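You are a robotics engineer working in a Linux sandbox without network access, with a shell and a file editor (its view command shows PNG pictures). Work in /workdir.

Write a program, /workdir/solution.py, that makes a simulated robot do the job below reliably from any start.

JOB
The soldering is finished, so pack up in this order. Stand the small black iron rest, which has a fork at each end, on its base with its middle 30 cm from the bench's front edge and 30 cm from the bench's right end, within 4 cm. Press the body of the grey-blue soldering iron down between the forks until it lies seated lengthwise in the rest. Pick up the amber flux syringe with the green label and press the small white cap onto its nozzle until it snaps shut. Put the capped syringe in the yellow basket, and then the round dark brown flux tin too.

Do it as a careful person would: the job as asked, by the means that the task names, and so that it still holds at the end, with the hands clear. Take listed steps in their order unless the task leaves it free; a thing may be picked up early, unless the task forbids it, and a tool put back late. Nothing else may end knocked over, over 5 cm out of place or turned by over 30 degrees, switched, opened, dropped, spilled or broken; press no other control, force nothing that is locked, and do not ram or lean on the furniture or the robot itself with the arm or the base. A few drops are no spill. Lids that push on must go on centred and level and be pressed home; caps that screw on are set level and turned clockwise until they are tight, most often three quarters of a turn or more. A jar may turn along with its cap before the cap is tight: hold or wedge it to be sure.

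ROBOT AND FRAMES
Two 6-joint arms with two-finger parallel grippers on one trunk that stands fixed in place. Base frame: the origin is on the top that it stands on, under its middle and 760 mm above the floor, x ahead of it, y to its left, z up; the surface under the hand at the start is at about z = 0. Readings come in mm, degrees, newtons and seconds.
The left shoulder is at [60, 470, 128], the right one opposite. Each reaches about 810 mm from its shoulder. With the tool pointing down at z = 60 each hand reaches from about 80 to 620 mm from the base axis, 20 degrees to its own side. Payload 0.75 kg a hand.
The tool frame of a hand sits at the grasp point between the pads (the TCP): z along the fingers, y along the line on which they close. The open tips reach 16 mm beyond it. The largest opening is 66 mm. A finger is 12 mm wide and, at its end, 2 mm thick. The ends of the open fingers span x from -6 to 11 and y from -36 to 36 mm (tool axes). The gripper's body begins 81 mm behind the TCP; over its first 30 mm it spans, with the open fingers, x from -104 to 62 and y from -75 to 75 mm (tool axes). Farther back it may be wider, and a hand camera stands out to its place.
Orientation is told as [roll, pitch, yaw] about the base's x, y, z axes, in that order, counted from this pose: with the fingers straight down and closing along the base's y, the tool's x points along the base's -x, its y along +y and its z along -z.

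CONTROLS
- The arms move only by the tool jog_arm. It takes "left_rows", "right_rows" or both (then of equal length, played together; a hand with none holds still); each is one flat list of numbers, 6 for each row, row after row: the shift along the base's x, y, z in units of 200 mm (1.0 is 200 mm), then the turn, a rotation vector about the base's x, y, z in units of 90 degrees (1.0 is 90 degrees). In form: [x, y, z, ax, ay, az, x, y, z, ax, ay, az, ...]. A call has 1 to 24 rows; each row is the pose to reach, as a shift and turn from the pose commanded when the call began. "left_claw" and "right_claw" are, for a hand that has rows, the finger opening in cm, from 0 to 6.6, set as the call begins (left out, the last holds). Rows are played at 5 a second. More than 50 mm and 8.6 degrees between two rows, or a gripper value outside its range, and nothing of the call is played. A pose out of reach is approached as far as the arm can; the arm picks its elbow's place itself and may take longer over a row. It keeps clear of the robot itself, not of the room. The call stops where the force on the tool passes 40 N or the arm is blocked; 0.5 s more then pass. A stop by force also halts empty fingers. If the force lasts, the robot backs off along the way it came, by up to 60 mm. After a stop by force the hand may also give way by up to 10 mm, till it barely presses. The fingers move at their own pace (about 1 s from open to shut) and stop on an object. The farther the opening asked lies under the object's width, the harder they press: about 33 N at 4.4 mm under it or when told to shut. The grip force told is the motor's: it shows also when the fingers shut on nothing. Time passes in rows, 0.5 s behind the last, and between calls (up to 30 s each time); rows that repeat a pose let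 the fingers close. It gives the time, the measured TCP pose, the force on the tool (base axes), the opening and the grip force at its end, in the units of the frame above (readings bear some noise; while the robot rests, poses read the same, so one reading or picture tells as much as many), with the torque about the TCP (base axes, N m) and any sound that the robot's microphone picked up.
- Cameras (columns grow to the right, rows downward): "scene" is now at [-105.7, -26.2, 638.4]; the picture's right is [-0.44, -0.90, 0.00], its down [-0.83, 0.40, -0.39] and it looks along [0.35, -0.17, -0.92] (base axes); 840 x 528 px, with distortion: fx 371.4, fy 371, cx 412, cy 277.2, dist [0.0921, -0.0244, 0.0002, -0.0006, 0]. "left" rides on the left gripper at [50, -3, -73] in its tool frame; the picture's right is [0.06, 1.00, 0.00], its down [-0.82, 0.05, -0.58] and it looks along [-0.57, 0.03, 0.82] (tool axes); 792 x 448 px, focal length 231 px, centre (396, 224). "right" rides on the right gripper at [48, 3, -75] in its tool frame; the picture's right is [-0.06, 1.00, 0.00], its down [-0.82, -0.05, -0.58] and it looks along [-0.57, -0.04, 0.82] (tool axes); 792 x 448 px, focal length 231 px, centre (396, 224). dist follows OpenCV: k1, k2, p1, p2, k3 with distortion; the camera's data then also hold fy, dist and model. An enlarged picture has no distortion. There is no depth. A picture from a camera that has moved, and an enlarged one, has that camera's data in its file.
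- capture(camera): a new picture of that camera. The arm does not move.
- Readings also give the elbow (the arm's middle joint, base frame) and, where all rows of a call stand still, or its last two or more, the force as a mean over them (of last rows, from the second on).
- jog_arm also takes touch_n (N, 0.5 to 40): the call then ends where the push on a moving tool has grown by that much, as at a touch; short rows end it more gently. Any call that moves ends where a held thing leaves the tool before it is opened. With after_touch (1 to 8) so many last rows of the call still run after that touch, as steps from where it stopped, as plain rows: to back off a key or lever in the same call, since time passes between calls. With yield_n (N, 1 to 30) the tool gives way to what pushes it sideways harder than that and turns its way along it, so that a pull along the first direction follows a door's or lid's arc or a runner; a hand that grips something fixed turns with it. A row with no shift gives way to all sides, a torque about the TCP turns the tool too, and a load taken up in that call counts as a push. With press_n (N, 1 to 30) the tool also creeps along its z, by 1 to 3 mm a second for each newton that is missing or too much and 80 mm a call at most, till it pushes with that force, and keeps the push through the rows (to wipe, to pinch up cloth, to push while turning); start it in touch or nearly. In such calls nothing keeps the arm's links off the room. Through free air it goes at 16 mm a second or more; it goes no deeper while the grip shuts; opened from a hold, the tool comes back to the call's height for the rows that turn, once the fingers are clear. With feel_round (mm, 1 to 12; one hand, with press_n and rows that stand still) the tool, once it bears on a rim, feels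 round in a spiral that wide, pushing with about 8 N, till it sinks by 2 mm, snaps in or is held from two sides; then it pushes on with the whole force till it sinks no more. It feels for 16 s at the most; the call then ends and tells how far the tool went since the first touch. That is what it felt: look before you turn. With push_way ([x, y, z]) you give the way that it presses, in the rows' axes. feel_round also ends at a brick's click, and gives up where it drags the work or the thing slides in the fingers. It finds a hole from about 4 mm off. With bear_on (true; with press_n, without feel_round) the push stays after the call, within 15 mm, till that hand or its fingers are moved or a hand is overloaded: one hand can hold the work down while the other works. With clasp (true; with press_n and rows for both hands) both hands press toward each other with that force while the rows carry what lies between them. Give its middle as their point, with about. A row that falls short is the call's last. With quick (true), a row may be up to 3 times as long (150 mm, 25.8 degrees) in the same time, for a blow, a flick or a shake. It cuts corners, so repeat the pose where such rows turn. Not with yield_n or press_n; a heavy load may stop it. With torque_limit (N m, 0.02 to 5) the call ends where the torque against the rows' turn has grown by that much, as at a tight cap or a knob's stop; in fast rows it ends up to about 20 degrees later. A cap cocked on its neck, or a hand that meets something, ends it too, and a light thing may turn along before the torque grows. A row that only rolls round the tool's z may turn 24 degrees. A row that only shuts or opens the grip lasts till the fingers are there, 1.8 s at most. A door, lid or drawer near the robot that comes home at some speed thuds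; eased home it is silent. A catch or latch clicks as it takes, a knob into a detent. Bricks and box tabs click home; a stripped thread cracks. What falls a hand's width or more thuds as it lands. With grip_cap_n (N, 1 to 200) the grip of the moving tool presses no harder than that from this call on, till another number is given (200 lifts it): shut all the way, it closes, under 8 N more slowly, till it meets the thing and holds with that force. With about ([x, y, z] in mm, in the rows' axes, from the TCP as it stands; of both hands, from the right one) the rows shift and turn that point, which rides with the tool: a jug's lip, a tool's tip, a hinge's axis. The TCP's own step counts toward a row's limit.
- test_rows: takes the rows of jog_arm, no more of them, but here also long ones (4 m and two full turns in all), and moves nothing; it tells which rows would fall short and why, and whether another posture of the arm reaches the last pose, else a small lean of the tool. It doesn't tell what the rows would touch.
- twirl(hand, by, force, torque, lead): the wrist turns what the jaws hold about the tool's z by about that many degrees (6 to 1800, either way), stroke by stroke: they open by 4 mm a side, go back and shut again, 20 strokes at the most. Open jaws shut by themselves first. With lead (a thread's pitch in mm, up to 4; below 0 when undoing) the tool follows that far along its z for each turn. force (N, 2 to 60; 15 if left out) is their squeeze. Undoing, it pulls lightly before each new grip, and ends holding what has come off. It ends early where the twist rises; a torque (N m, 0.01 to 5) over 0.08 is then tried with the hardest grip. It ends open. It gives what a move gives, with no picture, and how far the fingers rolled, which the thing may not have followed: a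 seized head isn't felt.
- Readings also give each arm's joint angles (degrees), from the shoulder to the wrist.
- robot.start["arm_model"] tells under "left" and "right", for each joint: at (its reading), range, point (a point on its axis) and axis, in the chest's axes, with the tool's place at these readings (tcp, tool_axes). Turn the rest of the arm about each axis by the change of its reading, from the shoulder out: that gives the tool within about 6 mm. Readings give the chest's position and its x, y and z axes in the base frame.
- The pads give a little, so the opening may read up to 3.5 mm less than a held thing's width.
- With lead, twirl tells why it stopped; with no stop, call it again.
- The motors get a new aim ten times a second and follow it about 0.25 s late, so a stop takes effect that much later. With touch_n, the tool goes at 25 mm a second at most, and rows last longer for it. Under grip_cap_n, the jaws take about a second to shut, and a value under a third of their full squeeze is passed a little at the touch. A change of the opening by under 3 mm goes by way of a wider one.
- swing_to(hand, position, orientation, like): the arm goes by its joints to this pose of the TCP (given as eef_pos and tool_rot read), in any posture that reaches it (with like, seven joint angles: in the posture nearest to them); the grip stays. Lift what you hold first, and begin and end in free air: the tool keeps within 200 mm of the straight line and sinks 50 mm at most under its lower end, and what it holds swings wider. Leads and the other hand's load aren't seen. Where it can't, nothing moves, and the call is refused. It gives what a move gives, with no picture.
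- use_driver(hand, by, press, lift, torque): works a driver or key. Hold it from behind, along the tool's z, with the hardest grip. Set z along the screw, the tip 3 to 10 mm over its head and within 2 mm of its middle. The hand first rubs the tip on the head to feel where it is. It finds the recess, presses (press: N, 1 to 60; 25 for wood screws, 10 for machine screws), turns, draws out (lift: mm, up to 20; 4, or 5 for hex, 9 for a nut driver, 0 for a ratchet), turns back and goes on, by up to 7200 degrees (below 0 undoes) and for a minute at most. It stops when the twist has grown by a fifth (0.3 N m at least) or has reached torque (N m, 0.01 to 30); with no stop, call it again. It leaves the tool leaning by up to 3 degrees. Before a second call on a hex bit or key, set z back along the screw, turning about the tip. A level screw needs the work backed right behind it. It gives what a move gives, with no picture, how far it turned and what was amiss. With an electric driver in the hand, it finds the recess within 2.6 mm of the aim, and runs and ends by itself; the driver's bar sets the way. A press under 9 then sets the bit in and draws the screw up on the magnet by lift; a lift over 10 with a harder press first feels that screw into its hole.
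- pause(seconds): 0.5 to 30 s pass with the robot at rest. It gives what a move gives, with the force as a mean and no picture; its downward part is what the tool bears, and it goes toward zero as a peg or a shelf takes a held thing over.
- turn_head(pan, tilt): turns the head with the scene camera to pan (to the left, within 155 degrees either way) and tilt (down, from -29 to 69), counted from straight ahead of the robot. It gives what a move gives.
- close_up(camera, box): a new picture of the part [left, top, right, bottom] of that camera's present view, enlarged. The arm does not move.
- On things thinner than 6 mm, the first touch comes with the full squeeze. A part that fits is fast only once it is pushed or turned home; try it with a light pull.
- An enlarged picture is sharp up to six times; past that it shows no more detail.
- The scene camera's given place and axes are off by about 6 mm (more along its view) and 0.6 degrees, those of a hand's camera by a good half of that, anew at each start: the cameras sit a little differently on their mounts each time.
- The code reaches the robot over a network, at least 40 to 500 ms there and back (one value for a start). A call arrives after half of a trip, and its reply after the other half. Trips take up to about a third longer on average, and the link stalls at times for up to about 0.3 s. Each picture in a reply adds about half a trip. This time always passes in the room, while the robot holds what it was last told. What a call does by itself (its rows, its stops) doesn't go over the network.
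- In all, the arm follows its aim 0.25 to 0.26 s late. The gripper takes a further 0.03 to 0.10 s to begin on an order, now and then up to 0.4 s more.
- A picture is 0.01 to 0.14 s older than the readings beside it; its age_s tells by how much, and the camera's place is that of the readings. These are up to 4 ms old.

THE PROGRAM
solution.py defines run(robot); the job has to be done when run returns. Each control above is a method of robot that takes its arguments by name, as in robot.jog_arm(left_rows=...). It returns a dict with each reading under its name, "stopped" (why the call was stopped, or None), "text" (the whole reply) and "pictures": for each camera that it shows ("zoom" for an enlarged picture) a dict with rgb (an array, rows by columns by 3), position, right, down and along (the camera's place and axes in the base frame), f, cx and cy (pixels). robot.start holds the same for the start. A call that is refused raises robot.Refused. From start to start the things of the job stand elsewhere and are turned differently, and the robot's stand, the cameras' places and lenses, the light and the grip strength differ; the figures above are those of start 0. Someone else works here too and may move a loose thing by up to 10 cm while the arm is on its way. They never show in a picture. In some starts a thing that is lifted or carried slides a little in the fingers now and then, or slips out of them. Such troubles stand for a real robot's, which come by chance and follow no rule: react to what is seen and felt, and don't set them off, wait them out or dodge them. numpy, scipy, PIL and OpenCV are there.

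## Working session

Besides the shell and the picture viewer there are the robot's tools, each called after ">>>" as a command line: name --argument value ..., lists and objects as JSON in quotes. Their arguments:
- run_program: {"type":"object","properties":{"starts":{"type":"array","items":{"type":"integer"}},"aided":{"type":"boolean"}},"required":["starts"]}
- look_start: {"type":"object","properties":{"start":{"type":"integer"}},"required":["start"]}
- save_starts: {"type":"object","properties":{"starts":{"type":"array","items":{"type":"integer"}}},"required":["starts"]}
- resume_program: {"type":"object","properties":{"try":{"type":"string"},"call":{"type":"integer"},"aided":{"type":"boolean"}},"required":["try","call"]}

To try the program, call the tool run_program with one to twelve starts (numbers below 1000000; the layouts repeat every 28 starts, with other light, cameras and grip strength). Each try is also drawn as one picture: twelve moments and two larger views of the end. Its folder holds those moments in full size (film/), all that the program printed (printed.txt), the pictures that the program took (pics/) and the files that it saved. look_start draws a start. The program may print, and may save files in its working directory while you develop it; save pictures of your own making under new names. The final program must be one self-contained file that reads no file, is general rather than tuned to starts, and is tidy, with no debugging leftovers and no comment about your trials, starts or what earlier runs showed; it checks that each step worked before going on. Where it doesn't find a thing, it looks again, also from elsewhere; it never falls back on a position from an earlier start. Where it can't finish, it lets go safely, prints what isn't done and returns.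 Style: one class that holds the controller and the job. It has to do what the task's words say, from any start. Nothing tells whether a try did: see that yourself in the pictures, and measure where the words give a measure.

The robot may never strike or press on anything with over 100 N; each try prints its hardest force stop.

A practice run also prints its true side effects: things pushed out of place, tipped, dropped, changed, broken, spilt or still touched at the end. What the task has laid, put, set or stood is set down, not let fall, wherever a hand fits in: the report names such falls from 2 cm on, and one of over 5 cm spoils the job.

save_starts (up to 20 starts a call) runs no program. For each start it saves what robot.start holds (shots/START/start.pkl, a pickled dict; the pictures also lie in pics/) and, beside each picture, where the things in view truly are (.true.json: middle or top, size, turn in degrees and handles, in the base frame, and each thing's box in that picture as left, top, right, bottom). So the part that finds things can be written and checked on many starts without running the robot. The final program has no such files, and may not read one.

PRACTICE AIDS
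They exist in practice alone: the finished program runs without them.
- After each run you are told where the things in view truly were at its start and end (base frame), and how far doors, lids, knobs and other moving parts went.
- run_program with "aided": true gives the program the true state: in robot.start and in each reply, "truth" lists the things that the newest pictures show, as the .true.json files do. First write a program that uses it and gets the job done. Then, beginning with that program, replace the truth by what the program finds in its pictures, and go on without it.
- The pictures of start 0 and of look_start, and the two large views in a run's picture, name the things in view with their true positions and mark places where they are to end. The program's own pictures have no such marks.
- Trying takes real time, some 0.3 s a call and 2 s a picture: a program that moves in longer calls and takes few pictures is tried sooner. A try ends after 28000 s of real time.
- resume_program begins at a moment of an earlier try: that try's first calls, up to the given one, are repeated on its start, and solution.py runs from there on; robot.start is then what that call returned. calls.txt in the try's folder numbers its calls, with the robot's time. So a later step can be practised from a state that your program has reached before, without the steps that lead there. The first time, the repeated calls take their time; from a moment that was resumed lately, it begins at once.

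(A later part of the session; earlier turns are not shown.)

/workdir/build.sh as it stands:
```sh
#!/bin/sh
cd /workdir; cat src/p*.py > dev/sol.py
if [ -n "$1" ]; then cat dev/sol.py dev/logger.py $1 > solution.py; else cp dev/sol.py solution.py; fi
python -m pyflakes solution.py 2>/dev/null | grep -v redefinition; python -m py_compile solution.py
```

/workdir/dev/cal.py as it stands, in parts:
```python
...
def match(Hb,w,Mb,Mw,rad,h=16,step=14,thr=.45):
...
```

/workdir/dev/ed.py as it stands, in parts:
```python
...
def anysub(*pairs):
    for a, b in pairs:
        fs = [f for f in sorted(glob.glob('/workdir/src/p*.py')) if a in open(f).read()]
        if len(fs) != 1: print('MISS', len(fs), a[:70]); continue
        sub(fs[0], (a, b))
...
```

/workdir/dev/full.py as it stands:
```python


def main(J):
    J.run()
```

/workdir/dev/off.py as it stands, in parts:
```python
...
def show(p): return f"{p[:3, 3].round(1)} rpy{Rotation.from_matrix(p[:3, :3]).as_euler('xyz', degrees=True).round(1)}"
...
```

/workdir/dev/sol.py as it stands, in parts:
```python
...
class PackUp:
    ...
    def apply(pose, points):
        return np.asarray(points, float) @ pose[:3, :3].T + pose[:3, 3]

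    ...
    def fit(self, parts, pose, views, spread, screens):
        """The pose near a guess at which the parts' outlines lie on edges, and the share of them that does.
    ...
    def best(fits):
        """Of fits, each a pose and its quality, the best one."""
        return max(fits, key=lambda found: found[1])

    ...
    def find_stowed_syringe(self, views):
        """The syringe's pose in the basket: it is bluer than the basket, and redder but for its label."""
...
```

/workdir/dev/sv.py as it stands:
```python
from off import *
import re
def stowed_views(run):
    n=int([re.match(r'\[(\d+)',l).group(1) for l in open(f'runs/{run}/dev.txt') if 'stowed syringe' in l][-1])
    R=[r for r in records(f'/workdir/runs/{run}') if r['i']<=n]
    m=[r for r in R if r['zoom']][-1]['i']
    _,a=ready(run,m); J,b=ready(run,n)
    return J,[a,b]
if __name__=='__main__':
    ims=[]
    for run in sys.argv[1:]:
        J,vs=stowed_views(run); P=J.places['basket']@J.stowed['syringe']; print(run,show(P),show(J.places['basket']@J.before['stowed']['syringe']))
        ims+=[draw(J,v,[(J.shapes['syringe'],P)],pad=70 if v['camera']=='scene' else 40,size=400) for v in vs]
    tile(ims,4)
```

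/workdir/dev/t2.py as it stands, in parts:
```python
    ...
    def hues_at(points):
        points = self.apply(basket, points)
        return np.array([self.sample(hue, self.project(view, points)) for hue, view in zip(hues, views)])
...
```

View /workdir/pics/a.jpg

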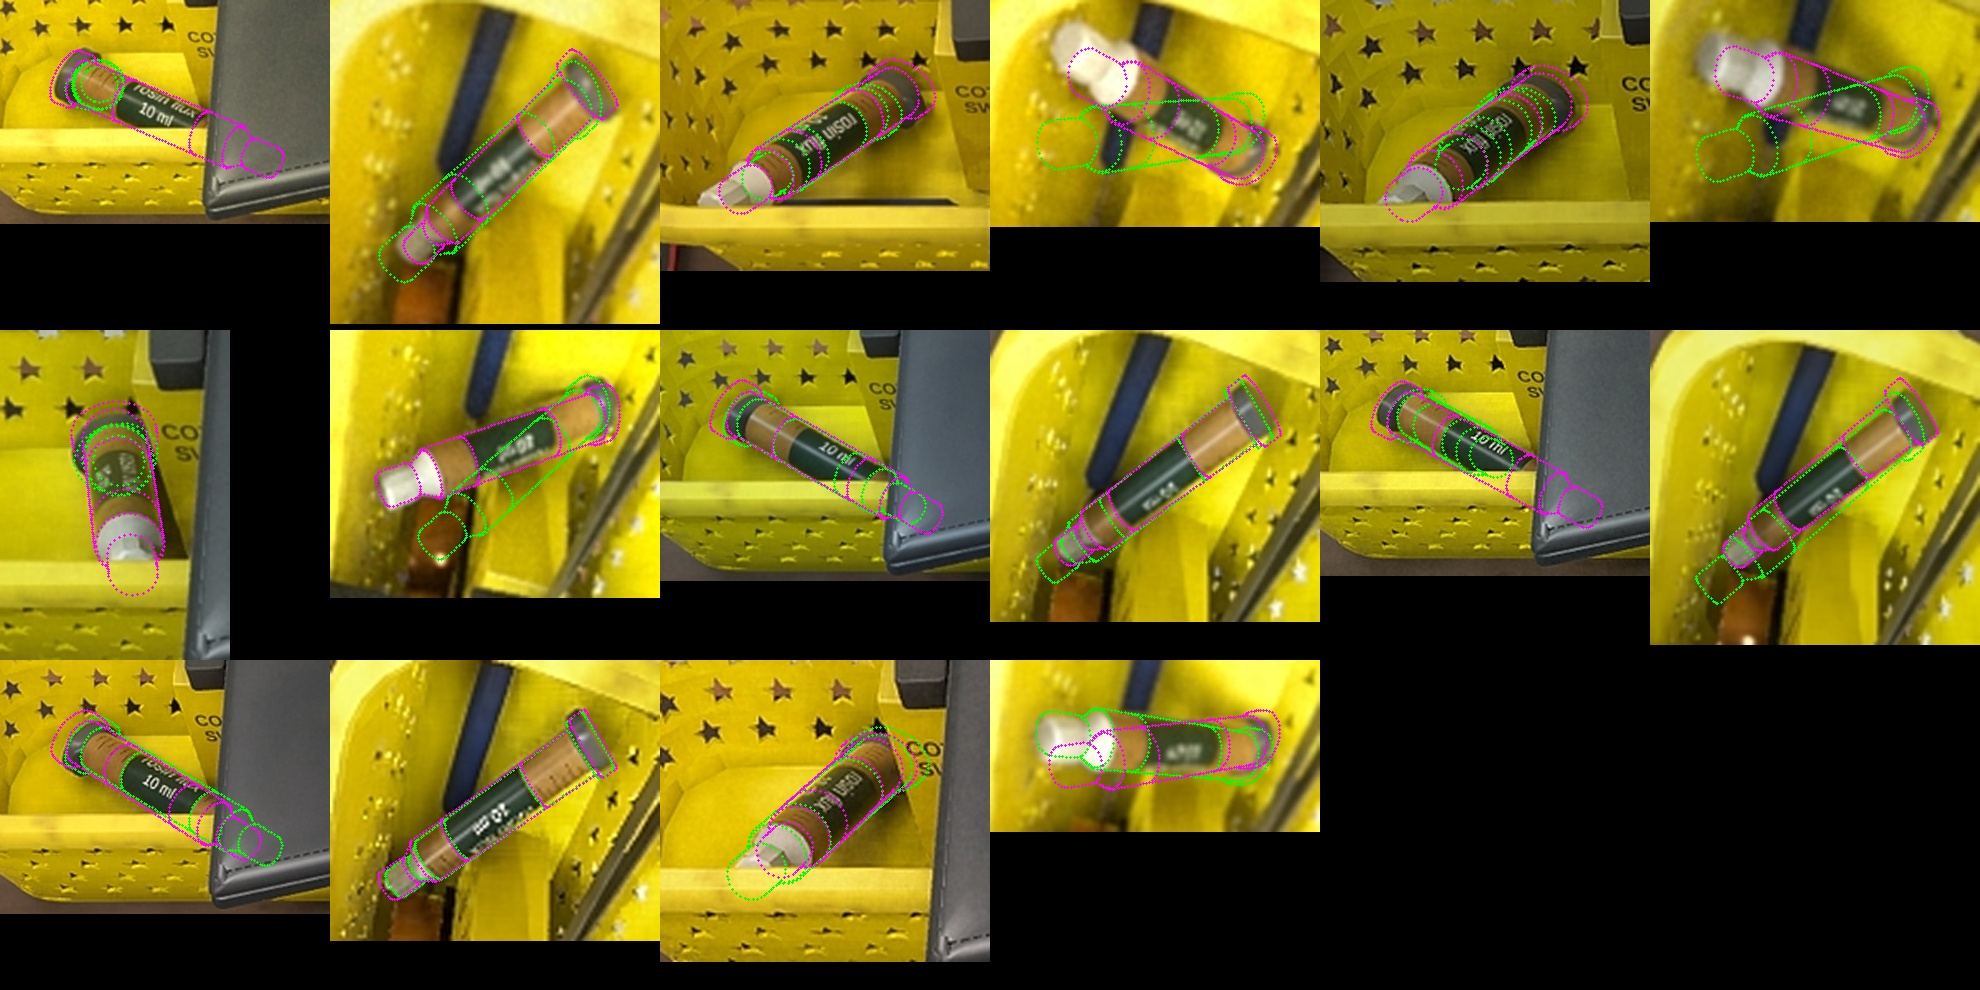

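```bash
cd /workdir && cat > dev/x.py <<'E'
from ed import *
anysub(("""        def best_foot(lean):
            points = feet[:, None] + self.apply(lean, marks)
            seen = (hues_at(points) - yellow).clip((-0.25, 0), (0.25, 0.6)).sum(0)
""", """        def match(points):
            seen = (hues_at(points) - yellow).clip((-0.25, 0), (0.25, 0.6)).sum(0)
            return seen[..., 0] @ reds + 0.4 * seen[..., 1].sum(1)

        def best_foot(lean):
            points = feet[:, None] + self.apply(lean, marks)
"""),
("(inside & near) * (seen[..., 0] @ reds + 0.4 * seen[..., 1].sum(1))", "(inside & near) * match(points)"),
("""        pose, _ = self.best(self.fit(self.shapes['syringe'], guess, views, (2, 2, 2, 0, 3, 3), screens)
                            for guess, _ in guesses)
        return inv(basket) @ pose
""", """        fits = [self.fit(self.shapes['syringe'], guess, views, (2, 2, 2, 0, 3, 3), screens) for guess, _ in guesses]
        fits = [(inv(basket) @ pose, quality) for pose, quality in fits]
        return self.best((pose, quality * match(self.apply(pose, [marks]))[0]) for pose, quality in fits)[0]
"""))
E
python dev/x.py && ./build.sh && cat > dev/t3.py <<'E'
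from sv import *
for run in '047_start209 046_start192 047_start208'.split():
    J,vs=stowed_views(run); J.stowed=J.before['stowed']
    for k in range(2): print(run,show(J.places['basket']@J.find_stowed_syringe(vs)))
E
python dev/t3.py; ./build.sh dev/full.py
```

```text
047_start209 [272.8 162.9  38.7] rpy[  4.  -35.9 172.6]
047_start209 [272.7 162.1  38.7] rpy[ -5.1 -35.7 170.2]
046_start192 [275.4 117.7  34.7] rpy[ -4.2 -36.3 156.5]
046_start192 [272.6 119.2  36.1] rpy[ -2.5 -32.8 154.2]
047_start208 [270.  151.4  17.4] rpy[   0.1   -3.6 -121.6]
047_start208 [271.6 154.   18.6] rpy[  -0.7  -12.6 -127.8]
```

>>> run_program --starts '[212,213,214,215,216,217,218,219,220,221,222,223]'

```text
start 212: the program ran to its end; ended at 505 s after 225 calls; force stops 0; side effects: none; picture: runs/048_start212/film.png
truly, at the start (base frame, mm): soldering iron rest middle [379.0, -169.0, 14.0], turned -104.0 degrees; repair bench top [294.0, 67.0, 0.0], turned -90.0 degrees; cordless soldering iron middle [31.0, -301.0, 9.0], turned -76.0 degrees; iron rest top [378.0, -175.0, 18.0], turned -104.0 degrees; flux syringe middle [121.0, -216.0, 9.0], turned -81.0 degrees; yellow basket middle [275.0, 70.0, 47.0], turned -90.0 degrees; burnt flux tin middle [115.0, -62.0, 5.0], turned -54.0 degrees; charger power button middle [427.0, -332.0, 25.0], slid to -0.0 (shut 0.0, open 2.0); yellow tester screwdriver middle [408.0, 421.0, 9.0], turned 40.0 degrees; power bank button middle [364.0, -445.0, 19.0], slid to -0.0 (shut 0.0, open 2.0); blue rear housing middle [426.0, 540.0, 10.0], turned 48.0 degrees; black SIM tray middle [461.0, 430.0, 3.0], turned 118.0 degrees; yellow precision screwdriver middle [471.0, 415.0, 10.0], turned -156.0 degrees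; green precision screwdriver middle [475.0, 371.0, 10.0], turned -6.0 degrees; charging board middle [280.0, -420.0, 3.0], turned -90.0 degrees; black and silver mid-frame middle [500.0, 519.0, 5.0], turned -26.0 degrees
truly, at the end (base frame, mm): soldering iron rest middle [237.0, -270.0, 14.0], turned -104.0 degrees; repair bench top [294.0, 67.0, 0.0], turned -90.0 degrees; cordless soldering iron middle [234.0, -284.0, 27.0], turned -104.0 degrees; iron rest top [235.0, -276.0, 18.0], turned -104.0 degrees; flux syringe middle [270.0, 99.0, 37.0], turned -170.0 degrees; yellow basket middle [275.0, 70.0, 47.0], turned -90.0 degrees; burnt flux tin middle [284.0, 138.0, 29.0], turned 172.0 degrees; soldering iron power button middle [250.0, -219.0, 36.0], slid to -0.0 (shut 0.0, open 2.0); charging board middle [280.0, -420.0, 3.0], turned -90.0 degrees; red opened phone middle [260.0, 250.0, 4.0], turned 0.0 degrees; power bank button middle [364.0, -445.0, 19.0], slid to -0.0 (shut 0.0, open 2.0); yellow tester screwdriver middle [408.0, 421.0, 9.0], turned 40.0 degrees; long tweezers middle [294.0, 146.0, 98.0], turned -92.0 degrees; charger power button middle [427.0, -332.0, 25.0], slid to -0.0 (shut 0.0, open 2.0); green precision screwdriver middle [475.0, 371.0, 10.0], turned -6.0 degrees; wireless power bank middle [445.0, -420.0, 9.0], turned -90.0 degrees
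truly, parts that move: charger power button slides from 0 (shut) to 2 (open) mm: -0 at the start, -0 to -0 on the way, -0 at the end; power bank button slides from 0 (shut) to 2 (open) mm: -0 at the start, -0 to -0 on the way, -0 at the end; charger lid turns from 0 (shut) to 105 (open) degrees: -0 at the start, -0 to -0 on the way, -0 at the end; soldering iron power button slides from 0 (shut) to 2 (open) mm: -0 at the start, -0 to -0 on the way, -0 at the end; hot plate dial turns from -50 (shut) to 50 (open) degrees: -50 at the start, -50 to -50 on the way, -50 at the end; hot plate power button slides from 0 (shut) to 2 (open) mm: -0 at the start, -0 to -0 on the way, -0 at the end

start 213: the program ran to its end; ended at 626 s after 256 calls; force stops 0; side effects: none; picture: runs/048_start213/film.png
truly, at the start (base frame, mm): soldering iron rest middle [262.0, -200.0, 14.0], turned 33.0 degrees; cordless soldering iron middle [-82.0, -306.0, 9.0], turned 77.0 degrees; iron rest top [267.0, -197.0, 18.0], turned 33.0 degrees; flux syringe middle [21.0, -266.0, 9.0], turned -81.0 degrees; yellow basket middle [175.0, 20.0, 47.0], turned -90.0 degrees; burnt flux tin middle [-90.0, -126.0, 5.0], turned -91.0 degrees; blue rear housing middle [326.0, 490.0, 10.0], turned 48.0 degrees; black and silver mid-frame middle [400.0, 469.0, 5.0], turned -26.0 degrees; yellow tester screwdriver middle [308.0, 371.0, 9.0], turned 40.0 degrees; yellow precision screwdriver middle [371.0, 365.0, 10.0], turned -156.0 degrees; black SIM tray middle [361.0, 380.0, 3.0], turned 118.0 degrees; olive circuit board middle [354.0, 575.0, 4.0], turned 18.0 degrees; charger power button middle [327.0, -382.0, 25.0], slid to -0.0 (shut 0.0, open 2.0); short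 blue charging board middle [424.0, 526.0, 4.0], turned 121.0 degrees; dark blue circuit board middle [321.0, 614.0, 4.0], turned 49.0 degrees; green precision screwdriver middle [375.0, 321.0, 10.0], turned -6.0 degrees
truly, at the end (base frame, mm): soldering iron rest middle [138.0, -321.0, 14.0], turned -42.0 degrees; repair bench top [194.0, 17.0, 0.0], turned -90.0 degrees; cordless soldering iron middle [148.0, -329.0, 27.0], turned -42.0 degrees; iron rest top [142.0, -325.0, 18.0], turned -42.0 degrees; flux syringe middle [172.0, 49.0, 20.0], turned 164.0 degrees; yellow basket middle [175.0, 20.0, 47.0], turned -90.0 degrees; burnt flux tin middle [181.0, 96.0, 29.0], turned -177.0 degrees; charger power button middle [327.0, -382.0, 25.0], slid to -0.0 (shut 0.0, open 2.0); yellow tester screwdriver middle [308.0, 371.0, 9.0], turned 40.0 degrees; soldering iron power button middle [98.0, -284.0, 36.0], slid to -0.0 (shut 0.0, open 2.0); charger lid middle [386.0, -349.0, 33.0], turned to -0.0 degrees (shut 0.0, open 105.0); power bank button middle [264.0, -495.0, 19.0], slid to -0.0 (shut 0.0, open 2.0); green precision screwdriver middle [375.0, 321.0, 10.0], turned -6.0 degrees; charging board middle [180.0, -470.0, 3.0], turned -90.0 degrees; battery charger middle [375.0, -350.0, 14.0], turned -90.0 degrees; black SIM tray middle [361.0, 380.0, 3.0], turned 118.0 degrees
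truly, parts that move: charger power button slides from 0 (shut) to 2 (open) mm: -0 at the start, -0 to -0 on the way, -0 at the end; charger lid turns from 0 (shut) to 105 (open) degrees: -0 at the start, -0 to -0 on the way, -0 at the end; hot plate dial turns from -50 (shut) to 50 (open) degrees: -50 at the start, -50 to -50 on the way, -50 at the end; hot plate power button slides from 0 (shut) to 2 (open) mm: -0 at the start, -0 to -0 on the way, -0 at the end; soldering iron power button slides from 0 (shut) to 2 (open) mm: -0 at the start, -0 to -0 on the way, -0 at the end; power bank button slides from 0 (shut) to 2 (open) mm: -0 at the start, -0 to -0 on the way, -0 at the end

start 214: the program ran to its end; ended at 524 s after 247 calls; force stops 0; side effects: none; picture: runs/048_start214/film.png
truly, at the start (base frame, mm): soldering iron rest middle [352.0, -129.0, 14.0], turned 148.0 degrees; repair bench top [294.0, 117.0, 0.0], turned -90.0 degrees; cordless soldering iron middle [22.0, -292.0, 9.0], turned -167.0 degrees; iron rest top [347.0, -126.0, 18.0], turned 148.0 degrees; flux syringe middle [121.0, -166.0, 9.0], turned -81.0 degrees; yellow basket middle [275.0, 120.0, 47.0], turned -90.0 degrees; burnt flux tin middle [116.0, 50.0, 5.0], turned -77.0 degrees; yellow tester screwdriver middle [408.0, 471.0, 9.0], turned 40.0 degrees; charger power button middle [427.0, -282.0, 25.0], slid to -0.0 (shut 0.0, open 2.0); power bank button middle [364.0, -395.0, 19.0], slid to -0.0 (shut 0.0, open 2.0); charging board middle [280.0, -370.0, 3.0], turned -90.0 degrees; green precision screwdriver middle [475.0, 421.0, 10.0], turned -6.0 degrees; charger lid middle [486.0, -249.0, 33.0], turned to -0.0 degrees (shut 0.0,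 open 105.0); wireless power bank middle [445.0, -370.0, 9.0], turned -90.0 degrees; black SIM tray middle [461.0, 480.0, 3.0], turned 118.0 degrees; blue rear housing middle [426.0, 590.0, 10.0], turned 48.0 degrees
truly, at the end (base frame, mm): soldering iron rest middle [235.0, -221.0, 14.0], turned 133.0 degrees; repair bench top [294.0, 117.0, 0.0], turned -90.0 degrees; cordless soldering iron middle [227.0, -211.0, 27.0], turned 133.0 degrees; iron rest top [231.0, -217.0, 18.0], turned 133.0 degrees; flux syringe middle [271.0, 146.0, 16.0], turned -122.0 degrees; yellow basket middle [274.0, 120.0, 47.0], turned -90.0 degrees; burnt flux tin middle [275.0, 195.0, 29.0], turned -166.0 degrees; soldering iron power button middle [273.0, -261.0, 36.0], slid to -0.0 (shut 0.0, open 2.0); red opened phone middle [260.0, 300.0, 4.0], turned 0.0 degrees; long tweezers middle [294.0, 196.0, 98.0], turned -90.0 degrees; charging board middle [280.0, -370.0, 3.0], turned -90.0 degrees; dark rubber block middle [278.0, 116.0, 101.0], turned -89.0 degrees; yellow tester screwdriver middle [408.0, 471.0, 9.0], turned 40.0 degrees; blue pry tool middle [248.0, 146.0, 9.0], turned -88.0 degrees; charger power button middle [427.0, -282.0, 25.0], slid to -0.0 (shut 0.0, open 2.0); wireless power bank middle [445.0, -370.0, 9.0], turned -90.0 degrees
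truly, parts that move: charger power button slides from 0 (shut) to 2 (open) mm: -0 at the start, -0 to -0 on the way, -0 at the end; power bank button slides from 0 (shut) to 2 (open) mm: -0 at the start, -0 to -0 on the way, -0 at the end; charger lid turns from 0 (shut) to 105 (open) degrees: -0 at the start, -0 to -0 on the way, -0 at the end; right phone screw turns from 0 (shut) to 1080 (open) degrees: 1080 at the start, 1080 to 1080 on the way, 1080 at the end; left phone screw turns from 0 (shut) to 1080 (open) degrees: 1080 at the start, 1080 to 1080 on the way, 1080 at the end; soldering iron power button slides from 0 (shut) to 2 (open) mm: -0 at the start, -0 to -0 on the way, -0 at the end; hot plate dial turns from -50 (shut) to 50 (open) degrees: -50 at the start, -50 to -50 on the way, -50 at the end; hot plate power button slides from 0 (shut) to 2 (open) mm: -0 at the start, -0 to -0 on the way, -0 at the end

start 215: the program ran to its end; ended at 567 s after 234 calls; force stops 0; side effects: none; picture: runs/048_start215/film.png
truly, at the start (base frame, mm): soldering iron rest middle [302.0, -125.0, 14.0], turned 67.0 degrees; cordless soldering iron middle [110.0, -303.0, 9.0], turned -90.0 degrees; iron rest top [304.0, -119.0, 18.0], turned 67.0 degrees; flux syringe middle [121.0, -166.0, 9.0], turned -81.0 degrees; yellow basket middle [275.0, 120.0, 47.0], turned -90.0 degrees; burnt flux tin middle [2.0, -105.0, 5.0], turned 147.0 degrees; power bank button middle [364.0, -395.0, 19.0], slid to -0.0 (shut 0.0, open 2.0); yellow tester screwdriver middle [408.0, 471.0, 9.0], turned 40.0 degrees; green precision screwdriver middle [475.0, 421.0, 10.0], turned -6.0 degrees; yellow precision screwdriver middle [471.0, 465.0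, 10.0], turned -156.0 degrees; charging board middle [280.0, -370.0, 3.0], turned -90.0 degrees; black SIM tray middle [461.0, 480.0, 3.0], turned 118.0 degrees; charger power button middle [427.0, -282.0, 25.0], slid to -0.0 (shut 0.0, open 2.0); thin grey flex strip middle [470.0, 400.0, 3.0], turned -16.0 degrees; blue rear housing middle [426.0, 590.0, 10.0], turned 48.0 degrees; wireless power bank middle [445.0, -370.0, 9.0], turned -90.0 degrees
truly, at the end (base frame, mm): soldering iron rest middle [235.0, -220.0, 14.0], turned 67.0 degrees; repair bench top [294.0, 117.0, 0.0], turned -90.0 degrees; cordless soldering iron middle [240.0, -210.0, 27.0], turned 67.0 degrees; iron rest top [238.0, -215.0, 18.0], turned 67.0 degrees; flux syringe middle [275.0, 156.0, 20.0], turned 154.0 degrees; yellow basket middle [275.0, 120.0, 47.0], turned -90.0 degrees; burnt flux tin middle [269.0, 184.0, 38.0], turned -158.0 degrees; soldering iron power button middle [213.0, -272.0, 36.0], slid to -0.0 (shut 0.0, open 2.0); charging board middle [280.0, -370.0, 3.0], turned -90.0 degrees; red opened phone middle [260.0, 300.0, 4.0], turned 0.0 degrees; long tweezers middle [294.0, 196.0, 98.0], turned -92.0 degrees; power bank button middle [364.0, -395.0, 19.0], slid to -0.0 (shut 0.0, open 2.0); yellow tester screwdriver middle [408.0, 471.0, 9.0], turned 40.0 degrees; dark rubber block middle [276.0, 115.0, 101.0], turned -87.0 degrees; charger power button middle [427.0, -282.0, 25.0], slid to -0.0 (shut 0.0, open 2.0); blue pry tool middle [255.0, 144.0, 9.0], turned -90.0 degrees
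truly, parts that move: power bank button slides from 0 (shut) to 2 (open) mm: -0 at the start, -0 to -0 on the way, -0 at the end; charger power button slides from 0 (shut) to 2 (open) mm: -0 at the start, -0 to -0 on the way, -0 at the end; soldering iron power button slides from 0 (shut) to 2 (open) mm: -0 at the start, -0 to -0 on the way, -0 at the end; hot plate dial turns from -50 (shut) to 50 (open) degrees: -50 at the start, -50 to -50 on the way, -50 at the end; charger lid turns from 0 (shut) to 105 (open) degrees: -0 at the start, -0 to -0 on the way, -0 at the end; hot plate power button slides from 0 (shut) to 2 (open) mm: -0 at the start, -0 to -0 on the way, -0 at the end; left phone screw turns from 0 (shut) to 1080 (open) degrees: 1080 at the start, 1080 to 1080 on the way, 1080 at the end

start 216: the program ran to its end; ended at 573 s after 255 calls; force stops 0; side effects: none; picture: runs/048_start216/film.png
truly, at the start (base frame, mm): soldering iron rest middle [260.0, -164.0, 14.0], turned 89.0 degrees; repair bench top [244.0, 68.0, 0.0], turned -90.0 degrees; cordless soldering iron middle [-29.0, -330.0, 9.0], turned 162.0 degrees; iron rest top [260.0, -158.0, 18.0], turned 89.0 degrees; flux syringe middle [71.0, -216.0, 9.0], turned -81.0 degrees; yellow basket middle [224.0, 70.0, 47.0], turned -90.0 degrees; burnt flux tin middle [-46.0, -128.0, 5.0], turned 50.0 degrees; yellow tester screwdriver middle [358.0, 421.0, 9.0], turned 40.0 degrees; blue rear housing middle [376.0, 540.0, 10.0], turned 48.0 degrees; black SIM tray middle [411.0, 430.0, 3.0], turned 118.0 degrees; green precision screwdriver middle [425.0, 371.0, 10.0], turned -6.0 degrees; yellow precision screwdriver middle [421.0, 415.0, 10.0], turned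 -156.0 degrees; charger power button middle [377.0, -332.0, 25.0], slid to -0.0 (shut 0.0, open 2.0); power bank button middle [314.0, -445.0, 19.0], slid to -0.0 (shut 0.0, open 2.0); charging board middle [230.0, -420.0, 3.0], turned -90.0 degrees; black and silver mid-frame middle [449.0, 519.0, 5.0], turned -26.0 degrees
truly, at the end (base frame, mm): soldering iron rest middle [189.0, -269.0, 14.0], turned 117.0 degrees; repair bench top [244.0, 68.0, 0.0], turned -90.0 degrees; cordless soldering iron middle [183.0, -258.0, 27.0], turned 117.0 degrees; iron rest top [186.0, -264.0, 18.0], turned 117.0 degrees; flux syringe middle [220.0, 99.0, 36.0], turned -167.0 degrees; yellow basket middle [225.0, 70.0, 47.0], turned -90.0 degrees; burnt flux tin middle [231.0, 128.0, 30.0], turned 178.0 degrees; soldering iron power button middle [214.0, -318.0, 36.0], slid to -0.0 (shut 0.0, open 2.0); charging board middle [230.0, -420.0, 3.0], turned -90.0 degrees; power bank button middle [314.0, -445.0, 19.0], slid to -0.0 (shut 0.0, open 2.0); yellow tester screwdriver middle [358.0, 421.0, 9.0], turned 40.0 degrees; red opened phone middle [210.0, 250.0, 4.0], turned 0.0 degrees; charger power button middle [377.0, -332.0, 25.0], slid to -0.0 (shut 0.0, open 2.0); long tweezers middle [244.0, 146.0, 98.0], turned -92.0 degrees; green precision screwdriver middle [425.0, 371.0, 10.0], turned -6.0 degrees; wireless power bank middle [395.0, -420.0, 9.0], turned -90.0 degrees
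truly, parts that move: charger power button slides from 0 (shut) to 2 (open) mm: -0 at the start, -0 to -0 on the way, -0 at the end; power bank button slides from 0 (shut) to 2 (open) mm: -0 at the start, -0 to -0 on the way, -0 at the end; soldering iron power button slides from 0 (shut) to 2 (open) mm: -0 at the start, -0 to -0 on the way, -0 at the end; hot plate dial turns from -50 (shut) to 50 (open) degrees: -50 at the start, -50 to -50 on the way, -50 at the end; charger lid turns from 0 (shut) to 105 (open) degrees: -0 at the start, -0 to -0 on the way, -0 at the end; hot plate power button slides from 0 (shut) to 2 (open) mm: -0 at the start, -0 to -0 on the way, -0 at the end; left phone screw turns from 0 (shut) to 1080 (open) degrees: 1080 at the start, 1080 to 1080 on the way, 1080 at the end

start 217: the program ran to its end; ended at 606 s after 263 calls; force stops 0; side effects: none; picture: runs/048_start217/film.png
truly, at the start (base frame, mm): soldering iron rest middle [317.0, -93.0, 14.0], turned 63.0 degrees; cordless soldering iron middle [0.0, -248.0, 9.0], turned -122.0 degrees; iron rest top [320.0, -88.0, 18.0], turned 63.0 degrees; flux syringe middle [121.0, -166.0, 9.0], turned -81.0 degrees; yellow basket middle [275.0, 120.0, 47.0], turned -90.0 degrees; burnt flux tin middle [37.0, 106.0, 5.0], turned -52.0 degrees; yellow tester screwdriver middle [408.0, 471.0, 9.0], turned 40.0 degrees; power bank button middle [364.0, -395.0, 19.0], slid to -0.0 (shut 0.0, open 2.0); green precision screwdriver middle [475.0, 421.0, 10.0], turned -6.0 degrees; yellow precision screwdriver middle [471.0, 465.0, 10.0], turned -156.0 degrees; black SIM tray middle [461.0, 480.0, 3.0], turned 118.0 degrees; charging board middle [280.0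, -370.0, 3.0], turned -90.0 degrees; thin grey flex strip middle [470.0, 400.0, 3.0], turned -16.0 degrees; charger power button middle [427.0, -282.0, 25.0], slid to -0.0 (shut 0.0, open 2.0); blue rear housing middle [426.0, 590.0, 10.0], turned 48.0 degrees; silver SIM tray middle [512.0, 437.0, 3.0], turned -134.0 degrees
truly, at the end (base frame, mm): soldering iron rest middle [234.0, -219.0, 14.0], turned 64.0 degrees; repair bench top [294.0, 117.0, 0.0], turned -90.0 degrees; cordless soldering iron middle [239.0, -211.0, 27.0], turned 64.0 degrees; iron rest top [237.0, -214.0, 18.0], turned 64.0 degrees; flux syringe middle [269.0, 144.0, 36.0], turned -167.0 degrees; yellow basket middle [274.0, 120.0, 47.0], turned -90.0 degrees; burnt flux tin middle [277.0, 191.0, 29.0], turned -170.0 degrees; soldering iron power button middle [209.0, -271.0, 36.0], slid to -0.0 (shut 0.0, open 2.0); red opened phone middle [260.0, 300.0, 4.0], turned 0.0 degrees; charging board middle [280.0, -370.0, 3.0], turned -90.0 degrees; long tweezers middle [293.0, 196.0, 98.0], turned -92.0 degrees; power bank button middle [364.0, -395.0, 19.0], slid to -0.0 (shut 0.0, open 2.0); syringe cap middle [232.0, 131.0, 65.0], turned 107.0 degrees; yellow tester screwdriver middle [408.0, 471.0, 9.0], turned 40.0 degrees; dark rubber block middle [276.0, 116.0, 101.0], turned -87.0 degrees; blue pry tool middle [253.0, 144.0, 9.0], turned -88.0 degrees
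truly, parts that move: power bank button slides from 0 (shut) to 2 (open) mm: -0 at the start, -0 to -0 on the way, -0 at the end; charger power button slides from 0 (shut) to 2 (open) mm: -0 at the start, -0 to -0 on the way, -0 at the end; soldering iron power button slides from 0 (shut) to 2 (open) mm: -0 at the start, -0 to -0 on the way, -0 at the end; hot plate dial turns from -50 (shut) to 50 (open) degrees: -50 at the start, -50 to -50 on the way, -50 at the end; charger lid turns from 0 (shut) to 105 (open) degrees: -0 at the start, -0 to -0 on the way, -0 at the end; hot plate power button slides from 0 (shut) to 2 (open) mm: -0 at the start, -0 to -0 on the way, -0 at the end; left phone screw turns from 0 (shut) to 1080 (open) degrees: 1080 at the start, 1080 to 1080 on the way, 1080 at the end

start 218: the program ran to its end; ended at 529 s after 226 calls; force stops 0; side effects: none; picture: runs/048_start218/film.png
truly, at the start (base frame, mm): soldering iron rest middle [359.0, -136.0, 14.0], turned 21.0 degrees; repair bench top [294.0, 117.0, 0.0], turned -90.0 degrees; cordless soldering iron middle [5.0, -213.0, 9.0], turned 117.0 degrees; iron rest top [365.0, -134.0, 18.0], turned 21.0 degrees; flux syringe middle [121.0, -166.0, 9.0], turned -81.0 degrees; yellow basket middle [275.0, 120.0, 47.0], turned -90.0 degrees; burnt flux tin middle [96.0, 23.0, 5.0], turned -73.0 degrees; power bank button middle [364.0, -395.0, 19.0], slid to -0.0 (shut 0.0, open 2.0); yellow tester screwdriver middle [408.0, 471.0, 9.0], turned 40.0 degrees; charger power button middle [427.0, -282.0, 25.0], slid to -0.0 (shut 0.0, open 2.0); green precision screwdriver middle [475.0, 421.0, 10.0], turned -6.0 degrees; yellow precision screwdriver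 middle [471.0, 465.0, 10.0], turned -156.0 degrees; black SIM tray middle [461.0, 480.0, 3.0], turned 118.0 degrees; charging board middle [280.0, -370.0, 3.0], turned -90.0 degrees; wireless power bank middle [445.0, -370.0, 9.0], turned -90.0 degrees; thin grey flex strip middle [470.0, 400.0, 3.0], turned -16.0 degrees
truly, at the end (base frame, mm): soldering iron rest middle [238.0, -223.0, 14.0], turned 21.0 degrees; repair bench top [294.0, 117.0, 0.0], turned -90.0 degrees; cordless soldering iron middle [248.0, -219.0, 27.0], turned 21.0 degrees; iron rest top [243.0, -221.0, 18.0], turned 21.0 degrees; flux syringe middle [270.0, 164.0, 37.0], turned 169.0 degrees; yellow basket middle [275.0, 120.0, 47.0], turned -90.0 degrees; burnt flux tin middle [285.0, 138.0, 30.0], turned 179.0 degrees; red opened phone middle [260.0, 300.0, 4.0], turned 0.0 degrees; charging board middle [280.0, -370.0, 3.0], turned -90.0 degrees; soldering iron power button middle [185.0, -244.0, 36.0], slid to -0.0 (shut 0.0, open 2.0); long tweezers middle [294.0, 196.0, 98.0], turned -92.0 degrees; syringe cap middle [232.0, 172.0, 67.0], turned -101.0 degrees; yellow tester screwdriver middle [408.0, 471.0, 9.0], turned 40.0 degrees; dark rubber block middle [276.0, 116.0, 101.0], turned -87.0 degrees; blue pry tool middle [255.0, 144.0, 9.0], turned -90.0 degrees; charger power button middle [427.0, -282.0, 25.0], slid to -0.0 (shut 0.0, open 2.0)
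truly, parts that move: power bank button slides from 0 (shut) to 2 (open) mm: -0 at the start, -0 to -0 on the way, -0 at the end; charger power button slides from 0 (shut) to 2 (open) mm: -0 at the start, -0 to -0 on the way, -0 at the end; charger lid turns from 0 (shut) to 105 (open) degrees: -0 at the start, -0 to -0 on the way, -0 at the end; soldering iron power button slides from 0 (shut) to 2 (open) mm: -0 at the start, -0 to -0 on the way, -0 at the end; hot plate dial turns from -50 (shut) to 50 (open) degrees: -50 at the start, -50 to -50 on the way, -50 at the end; hot plate power button slides from 0 (shut) to 2 (open) mm: -0 at the start, -0 to -0 on the way, -0 at the end; left phone screw turns from 0 (shut) to 1080 (open) degrees: 1080 at the start, 1080 to 1080 on the way, 1080 at the end

start 219: the program ran to its end; ended at 605 s after 251 calls; force stops 0; side effects: none; picture: runs/048_start219/film.png
truly, at the start (base frame, mm): soldering iron rest middle [307.0, -160.0, 14.0], turned 115.0 degrees; cordless soldering iron middle [66.0, -293.0, 9.0], turned 0.0 degrees; iron rest top [305.0, -154.0, 18.0], turned 115.0 degrees; flux syringe middle [121.0, -216.0, 9.0], turned -81.0 degrees; yellow basket middle [275.0, 70.0, 47.0], turned -90.0 degrees; burnt flux tin middle [18.0, -113.0, 5.0], turned -63.0 degrees; power bank button middle [364.0, -445.0, 19.0], slid to -0.0 (shut 0.0, open 2.0); yellow tester screwdriver middle [408.0, 421.0, 9.0], turned 40.0 degrees; blue rear housing middle [426.0, 540.0, 10.0], turned 48.0 degrees; wireless power bank middle [445.0, -420.0, 9.0], turned -90.0 degrees; charger power button middle [427.0, -332.0, 25.0], slid to -0.0 (shut 0.0, open 2.0); black SIM tray middle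 [461.0, 430.0, 3.0], turned 118.0 degrees; yellow precision screwdriver middle [471.0, 415.0, 10.0], turned -156.0 degrees; green precision screwdriver middle [475.0, 371.0, 10.0], turned -6.0 degrees; black and silver mid-frame middle [500.0, 519.0, 5.0], turned -26.0 degrees; charging board middle [280.0, -420.0, 3.0], turned -90.0 degrees
truly, at the end (base frame, mm): soldering iron rest middle [238.0, -271.0, 14.0], turned 114.0 degrees; repair bench top [294.0, 67.0, 0.0], turned -90.0 degrees; cordless soldering iron middle [233.0, -263.0, 27.0], turned 115.0 degrees; iron rest top [235.0, -265.0, 18.0], turned 114.0 degrees; flux syringe middle [270.0, 99.0, 36.0], turned -167.0 degrees; yellow basket middle [275.0, 70.0, 47.0], turned -90.0 degrees; burnt flux tin middle [279.0, 139.0, 29.0], turned -170.0 degrees; soldering iron power button middle [261.0, -324.0, 36.0], slid to -0.0 (shut 0.0, open 2.0); charging board middle [280.0, -420.0, 3.0], turned -90.0 degrees; red opened phone middle [260.0, 250.0, 4.0], turned 0.0 degrees; power bank button middle [364.0, -445.0, 19.0], slid to -0.0 (shut 0.0, open 2.0); yellow tester screwdriver middle [408.0, 421.0, 9.0], turned 40.0 degrees; long tweezers middle [294.0, 146.0, 98.0], turned -92.0 degrees; charger power button middle [427.0, -332.0, 25.0], slid to -0.0 (shut 0.0, open 2.0); green precision screwdriver middle [475.0, 371.0, 10.0], turned -6.0 degrees; wireless power bank middle [445.0, -420.0, 9.0], turned -90.0 degrees
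truly, parts that move: power bank button slides from 0 (shut) to 2 (open) mm: -0 at the start, -0 to -0 on the way, -0 at the end; charger power button slides from 0 (shut) to 2 (open) mm: -0 at the start, -0 to -0 on the way, -0 at the end; charger lid turns from 0 (shut) to 105 (open) degrees: -0 at the start, -0 to -0 on the way, -0 at the end; soldering iron power button slides from 0 (shut) to 2 (open) mm: -0 at the start, -0 to -0 on the way, -0 at the end; hot plate dial turns from -50 (shut) to 50 (open) degrees: -50 at the start, -50 to -50 on the way, -50 at the end; hot plate power button slides from 0 (shut) to 2 (open) mm: -0 at the start, -0 to -0 on the way, -0 at the end

start 220: the program ran to its end; ended at 523 s after 225 calls; force stops 0; side effects: none; picture: runs/048_start220/film.png
truly, at the start (base frame, mm): soldering iron rest middle [317.0, -252.0, 14.0], turned -52.0 degrees; repair bench top [294.0, 68.0, 0.0], turned -90.0 degrees; cordless soldering iron middle [-4.0, -288.0, 9.0], turned 88.0 degrees; iron rest top [321.0, -257.0, 18.0], turned -52.0 degrees; flux syringe middle [121.0, -216.0, 9.0], turned -81.0 degrees; yellow basket middle [274.0, 70.0, 47.0], turned -90.0 degrees; burnt flux tin middle [88.0, -126.0, 5.0], turned -166.0 degrees; power bank button middle [364.0, -445.0, 19.0], slid to -0.0 (shut 0.0, open 2.0); yellow tester screwdriver middle [408.0, 421.0, 9.0], turned 40.0 degrees; blue rear housing middle [426.0, 540.0, 10.0], turned 48.0 degrees; charger power button middle [427.0, -332.0, 25.0], slid to -0.0 (shut 0.0, open 2.0); wireless power bank middle [445.0, -420.0, 9.0], turned -90.0 degrees; black SIM tray middle [461.0, 430.0, 3.0], turned 118.0 degrees; yellow precision screwdriver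 middle [471.0, 415.0, 10.0], turned -156.0 degrees; green precision screwdriver middle [475.0, 371.0, 10.0], turned -6.0 degrees; black and silver mid-frame middle [499.0, 519.0, 5.0], turned -26.0 degrees
truly, at the end (base frame, mm): soldering iron rest middle [236.0, -272.0, 14.0], turned -52.0 degrees; repair bench top [294.0, 68.0, 0.0], turned -90.0 degrees; cordless soldering iron middle [243.0, -281.0, 27.0], turned -51.0 degrees; iron rest top [240.0, -277.0, 18.0], turned -52.0 degrees; flux syringe middle [270.0, 95.0, 36.0], turned -164.0 degrees; yellow basket middle [275.0, 70.0, 47.0], turned -90.0 degrees; burnt flux tin middle [281.0, 144.0, 29.0], turned -1.0 degrees; soldering iron power button middle [201.0, -228.0, 36.0], slid to -0.0 (shut 0.0, open 2.0); charging board middle [280.0, -420.0, 3.0], turned -90.0 degrees; red opened phone middle [260.0, 250.0, 4.0], turned 0.0 degrees; power bank button middle [364.0, -445.0, 19.0], slid to -0.0 (shut 0.0, open 2.0); yellow tester screwdriver middle [408.0, 421.0, 9.0], turned 40.0 degrees; long tweezers middle [294.0, 146.0, 98.0], turned -92.0 degrees; charger power button middle [427.0, -332.0, 25.0], slid to -0.0 (shut 0.0, open 2.0); wireless power bank middle [445.0, -420.0, 9.0], turned -90.0 degrees; green precision screwdriver middle [475.0, 371.0, 10.0], turned -6.0 degrees
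truly, parts that move: power bank button slides from 0 (shut) to 2 (open) mm: -0 at the start, -0 to -0 on the way, -0 at the end; charger power button slides from 0 (shut) to 2 (open) mm: -0 at the start, -0 to -0 on the way, -0 at the end; charger lid turns from 0 (shut) to 105 (open) degrees: -0 at the start, -0 to -0 on the way, -0 at the end; soldering iron power button slides from 0 (shut) to 2 (open) mm: -0 at the start, -0 to -0 on the way, -0 at the end; hot plate dial turns from -50 (shut) to 50 (open) degrees: -50 at the start, -50 to -50 on the way, -50 at the end; hot plate power button slides from 0 (shut) to 2 (open) mm: -0 at the start, -0 to -0 on the way, -0 at the end

start 221: the program ran to its end; ended at 533 s after 233 calls; force stops 0; side effects: none; picture: runs/048_start221/film.png
truly, at the start (base frame, mm): soldering iron rest middle [321.0, -150.0, 14.0], turned 33.0 degrees; cordless soldering iron middle [58.0, -254.0, 9.0], turned 180.0 degrees; iron rest top [326.0, -147.0, 18.0], turned 33.0 degrees; flux syringe middle [121.0, -166.0, 9.0], turned -81.0 degrees; yellow basket middle [275.0, 120.0, 47.0], turned -90.0 degrees; burnt flux tin middle [121.0, 60.0, 5.0], turned 36.0 degrees; power bank button middle [364.0, -395.0, 19.0], slid to -0.0 (shut 0.0, open 2.0); yellow tester screwdriver middle [408.0, 471.0, 9.0], turned 40.0 degrees; green precision screwdriver middle [475.0, 421.0, 10.0], turned -6.0 degrees; yellow precision screwdriver middle [471.0, 465.0, 10.0], turned -156.0 degrees; black SIM tray middle [461.0, 480.0, 3.0], turned 118.0 degrees; charging board middle [280.0, -370.0, 3.0], turned -90.0 degrees; thin grey flex strip middle [470.0, 400.0, 3.0], turned -16.0 degrees; blue rear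 housing middle [426.0, 590.0, 10.0], turned 48.0 degrees; silver SIM tray middle [512.0, 437.0, 3.0], turned -134.0 degrees; blue repair mat middle [499.0, 473.0, 5.0], turned -90.0 degrees
truly, at the end (base frame, mm): soldering iron rest middle [236.0, -222.0, 14.0], turned 33.0 degrees; repair bench top [294.0, 117.0, 0.0], turned -90.0 degrees; cordless soldering iron middle [248.0, -216.0, 27.0], turned 33.0 degrees; iron rest top [241.0, -219.0, 18.0], turned 33.0 degrees; flux syringe middle [274.0, 154.0, 14.0], turned -123.0 degrees; yellow basket middle [275.0, 120.0, 47.0], turned -90.0 degrees; burnt flux tin middle [276.0, 187.0, 21.0], turned -167.0 degrees; soldering iron power button middle [191.0, -253.0, 36.0], slid to -0.0 (shut 0.0, open 2.0); red opened phone middle [260.0, 300.0, 4.0], turned 0.0 degrees; charging board middle [280.0, -370.0, 3.0], turned -90.0 degrees; long tweezers middle [294.0, 196.0, 98.0], turned -92.0 degrees; power bank button middle [364.0, -395.0, 19.0], slid to -0.0 (shut 0.0, open 2.0); yellow tester screwdriver middle [408.0, 471.0, 9.0], turned 40.0 degrees; dark rubber block middle [276.0, 116.0, 101.0], turned -87.0 degrees; blue pry tool middle [245.0, 146.0, 9.0], turned -91.0 degrees; charger power button middle [427.0, -282.0, 25.0], slid to -0.0 (shut 0.0, open 2.0)
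truly, parts that move: power bank button slides from 0 (shut) to 2 (open) mm: -0 at the start, -0 to -0 on the way, -0 at the end; left phone screw turns from 0 (shut) to 1080 (open) degrees: 1080 at the start, 1080 to 1080 on the way, 1080 at the end; soldering iron power button slides from 0 (shut) to 2 (open) mm: -0 at the start, -0 to -0 on the way, -0 at the end; charger power button slides from 0 (shut) to 2 (open) mm: -0 at the start, -0 to -0 on the way, -0 at the end; hot plate dial turns from -50 (shut) to 50 (open) degrees: -50 at the start, -50 to -50 on the way, -50 at the end; charger lid turns from 0 (shut) to 105 (open) degrees: -0 at the start, -0 to -0 on the way, -0 at the end; hot plate power button slides from 0 (shut) to 2 (open) mm: -0 at the start, -0 to -0 on the way, -0 at the end

start 222: the program ran to its end; ended at 598 s after 284 calls; force stops 0; side effects: none; picture: runs/048_start222/film.png
truly, at the start (base frame, mm): soldering iron rest middle [251.0, -124.0, 14.0], turned -89.0 degrees; repair bench top [244.0, 67.0, 0.0], turned -90.0 degrees; cordless soldering iron middle [16.0, -226.0, 9.0], turned 95.0 degrees; iron rest top [251.0, -130.0, 18.0], turned -89.0 degrees; flux syringe middle [71.0, -216.0, 9.0], turned -81.0 degrees; yellow basket middle [225.0, 70.0, 47.0], turned -90.0 degrees; burnt flux tin middle [-64.0, -93.0, 5.0], turned -68.0 degrees; yellow tester screwdriver middle [358.0, 421.0, 9.0], turned 40.0 degrees; blue rear housing middle [376.0, 540.0, 10.0], turned 48.0 degrees; black SIM tray middle [411.0, 430.0, 3.0], turned 118.0 degrees; green precision screwdriver middle [425.0, 371.0, 10.0], turned -6.0 degrees; yellow precision screwdriver middle [421.0, 415.0, 10.0], turned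 -156.0 degrees; charger power button middle [377.0, -332.0, 25.0], slid to -0.0 (shut 0.0, open 2.0); black and silver mid-frame middle [450.0, 519.0, 5.0], turned -26.0 degrees; power bank button middle [314.0, -445.0, 19.0], slid to -0.0 (shut 0.0, open 2.0); thin grey flex strip middle [420.0, 350.0, 3.0], turned -16.0 degrees
truly, at the end (base frame, mm): soldering iron rest middle [189.0, -271.0, 14.0], turned -89.0 degrees; repair bench top [244.0, 67.0, 0.0], turned -90.0 degrees; cordless soldering iron middle [189.0, -282.0, 27.0], turned -89.0 degrees; iron rest top [189.0, -277.0, 18.0], turned -89.0 degrees; flux syringe middle [220.0, 99.0, 37.0], turned -170.0 degrees; yellow basket middle [225.0, 70.0, 47.0], turned -90.0 degrees; burnt flux tin middle [229.0, 150.0, 29.0], turned -5.0 degrees; charging board middle [230.0, -420.0, 3.0], turned -90.0 degrees; power bank button middle [314.0, -445.0, 19.0], slid to -0.0 (shut 0.0, open 2.0); yellow tester screwdriver middle [358.0, 421.0, 9.0], turned 40.0 degrees; soldering iron power button middle [188.0, -214.0, 36.0], slid to -0.0 (shut 0.0, open 2.0); red opened phone middle [210.0, 250.0, 4.0], turned 0.0 degrees; charger power button middle [377.0, -332.0, 25.0], slid to -0.0 (shut 0.0, open 2.0); long tweezers middle [244.0, 146.0, 98.0], turned -92.0 degrees; green precision screwdriver middle [425.0, 371.0, 10.0], turned -6.0 degrees; wireless power bank middle [395.0, -420.0, 9.0], turned -90.0 degrees
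truly, parts that move: charger power button slides from 0 (shut) to 2 (open) mm: -0 at the start, -0 to -0 on the way, -0 at the end; power bank button slides from 0 (shut) to 2 (open) mm: -0 at the start, -0 to -0 on the way, -0 at the end; soldering iron power button slides from 0 (shut) to 2 (open) mm: -0 at the start, -0 to -0 on the way, -0 at the end; hot plate dial turns from -50 (shut) to 50 (open) degrees: -50 at the start, -50 to -50 on the way, -50 at the end; hot plate power button slides from 0 (shut) to 2 (open) mm: -0 at the start, -0 to -0 on the way, -0 at the end; charger lid turns from 0 (shut) to 105 (open) degrees: -0 at the start, -0 to -0 on the way, -0 at the end
Looking again, because the left arm was stopped in row 8 (left hand): the held thing left the tool; the commanded pose is now the measured one

start 223: the program ran to its end; ended at 547 s after 233 calls; force stops 0; side effects: none; picture: runs/048_start223/film.png
truly, at the start (base frame, mm): soldering iron rest middle [311.0, -137.0, 14.0], turned -74.0 degrees; repair bench top [294.0, 117.0, 0.0], turned -90.0 degrees; cordless soldering iron middle [24.0, -286.0, 9.0], turned -85.0 degrees; iron rest top [313.0, -143.0, 18.0], turned -74.0 degrees; flux syringe middle [121.0, -166.0, 9.0], turned -81.0 degrees; yellow basket middle [275.0, 120.0, 47.0], turned -90.0 degrees; burnt flux tin middle [147.0, -69.0, 5.0], turned -67.0 degrees; yellow tester screwdriver middle [408.0, 471.0, 9.0], turned 40.0 degrees; green precision screwdriver middle [475.0, 421.0, 10.0], turned -6.0 degrees; power bank button middle [364.0, -395.0, 19.0], slid to -0.0 (shut 0.0, open 2.0); blue rear housing middle [426.0, 590.0, 10.0], turned 48.0 degrees; black SIM tray middle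 [461.0, 480.0, 3.0], turned 118.0 degrees; charging board middle [280.0, -370.0, 3.0], turned -90.0 degrees; charger power button middle [427.0, -282.0, 25.0], slid to -0.0 (shut 0.0, open 2.0); yellow precision screwdriver middle [471.0, 465.0, 10.0], turned -156.0 degrees; long tweezers middle [294.0, 196.0, 98.0], turned -92.0 degrees
truly, at the end (base frame, mm): soldering iron rest middle [236.0, -222.0, 14.0], turned -74.0 degrees; repair bench top [294.0, 117.0, 0.0], turned -90.0 degrees; cordless soldering iron middle [241.0, -232.0, 27.0], turned -73.0 degrees; iron rest top [238.0, -228.0, 18.0], turned -74.0 degrees; flux syringe middle [269.0, 139.0, 33.0], turned -148.0 degrees; yellow basket middle [275.0, 120.0, 47.0], turned -90.0 degrees; burnt flux tin middle [279.0, 186.0, 16.0], turned -130.0 degrees; charging board middle [280.0, -370.0, 3.0], turned -90.0 degrees; red opened phone middle [260.0, 300.0, 4.0], turned 0.0 degrees; long tweezers middle [294.0, 196.0, 98.0], turned -92.0 degrees; soldering iron power button middle [221.0, -167.0, 36.0], slid to -0.0 (shut 0.0, open 2.0); yellow tester screwdriver middle [408.0, 471.0, 9.0], turned 40.0 degrees; dark rubber block middle [276.0, 115.0, 101.0], turned -87.0 degrees; charger power button middle [427.0, -282.0, 25.0], slid to -0.0 (shut 0.0, open 2.0); blue pry tool middle [251.0, 144.0, 9.0], turned -84.0 degrees; syringe cap middle [233.0, 117.0, 58.0], turned 94.0 degrees
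truly, parts that move: power bank button slides from 0 (shut) to 2 (open) mm: -0 at the start, -0 to -0 on the way, -0 at the end; charger power button slides from 0 (shut) to 2 (open) mm: -0 at the start, -0 to -0 on the way, -0 at the end; soldering iron power button slides from 0 (shut) to 2 (open) mm: -0 at the start, -0 to -0 on the way, -0 at the end; hot plate dial turns from -50 (shut) to 50 (open) degrees: -50 at the start, -50 to -50 on the way, -50 at the end; hot plate power button slides from 0 (shut) to 2 (open) mm: -0 at the start, -0 to -0 on the way, -0 at the end; charger lid turns from 0 (shut) to 105 (open) degrees: -0 at the start, -0 to -0 on the way, -0 at the end
```

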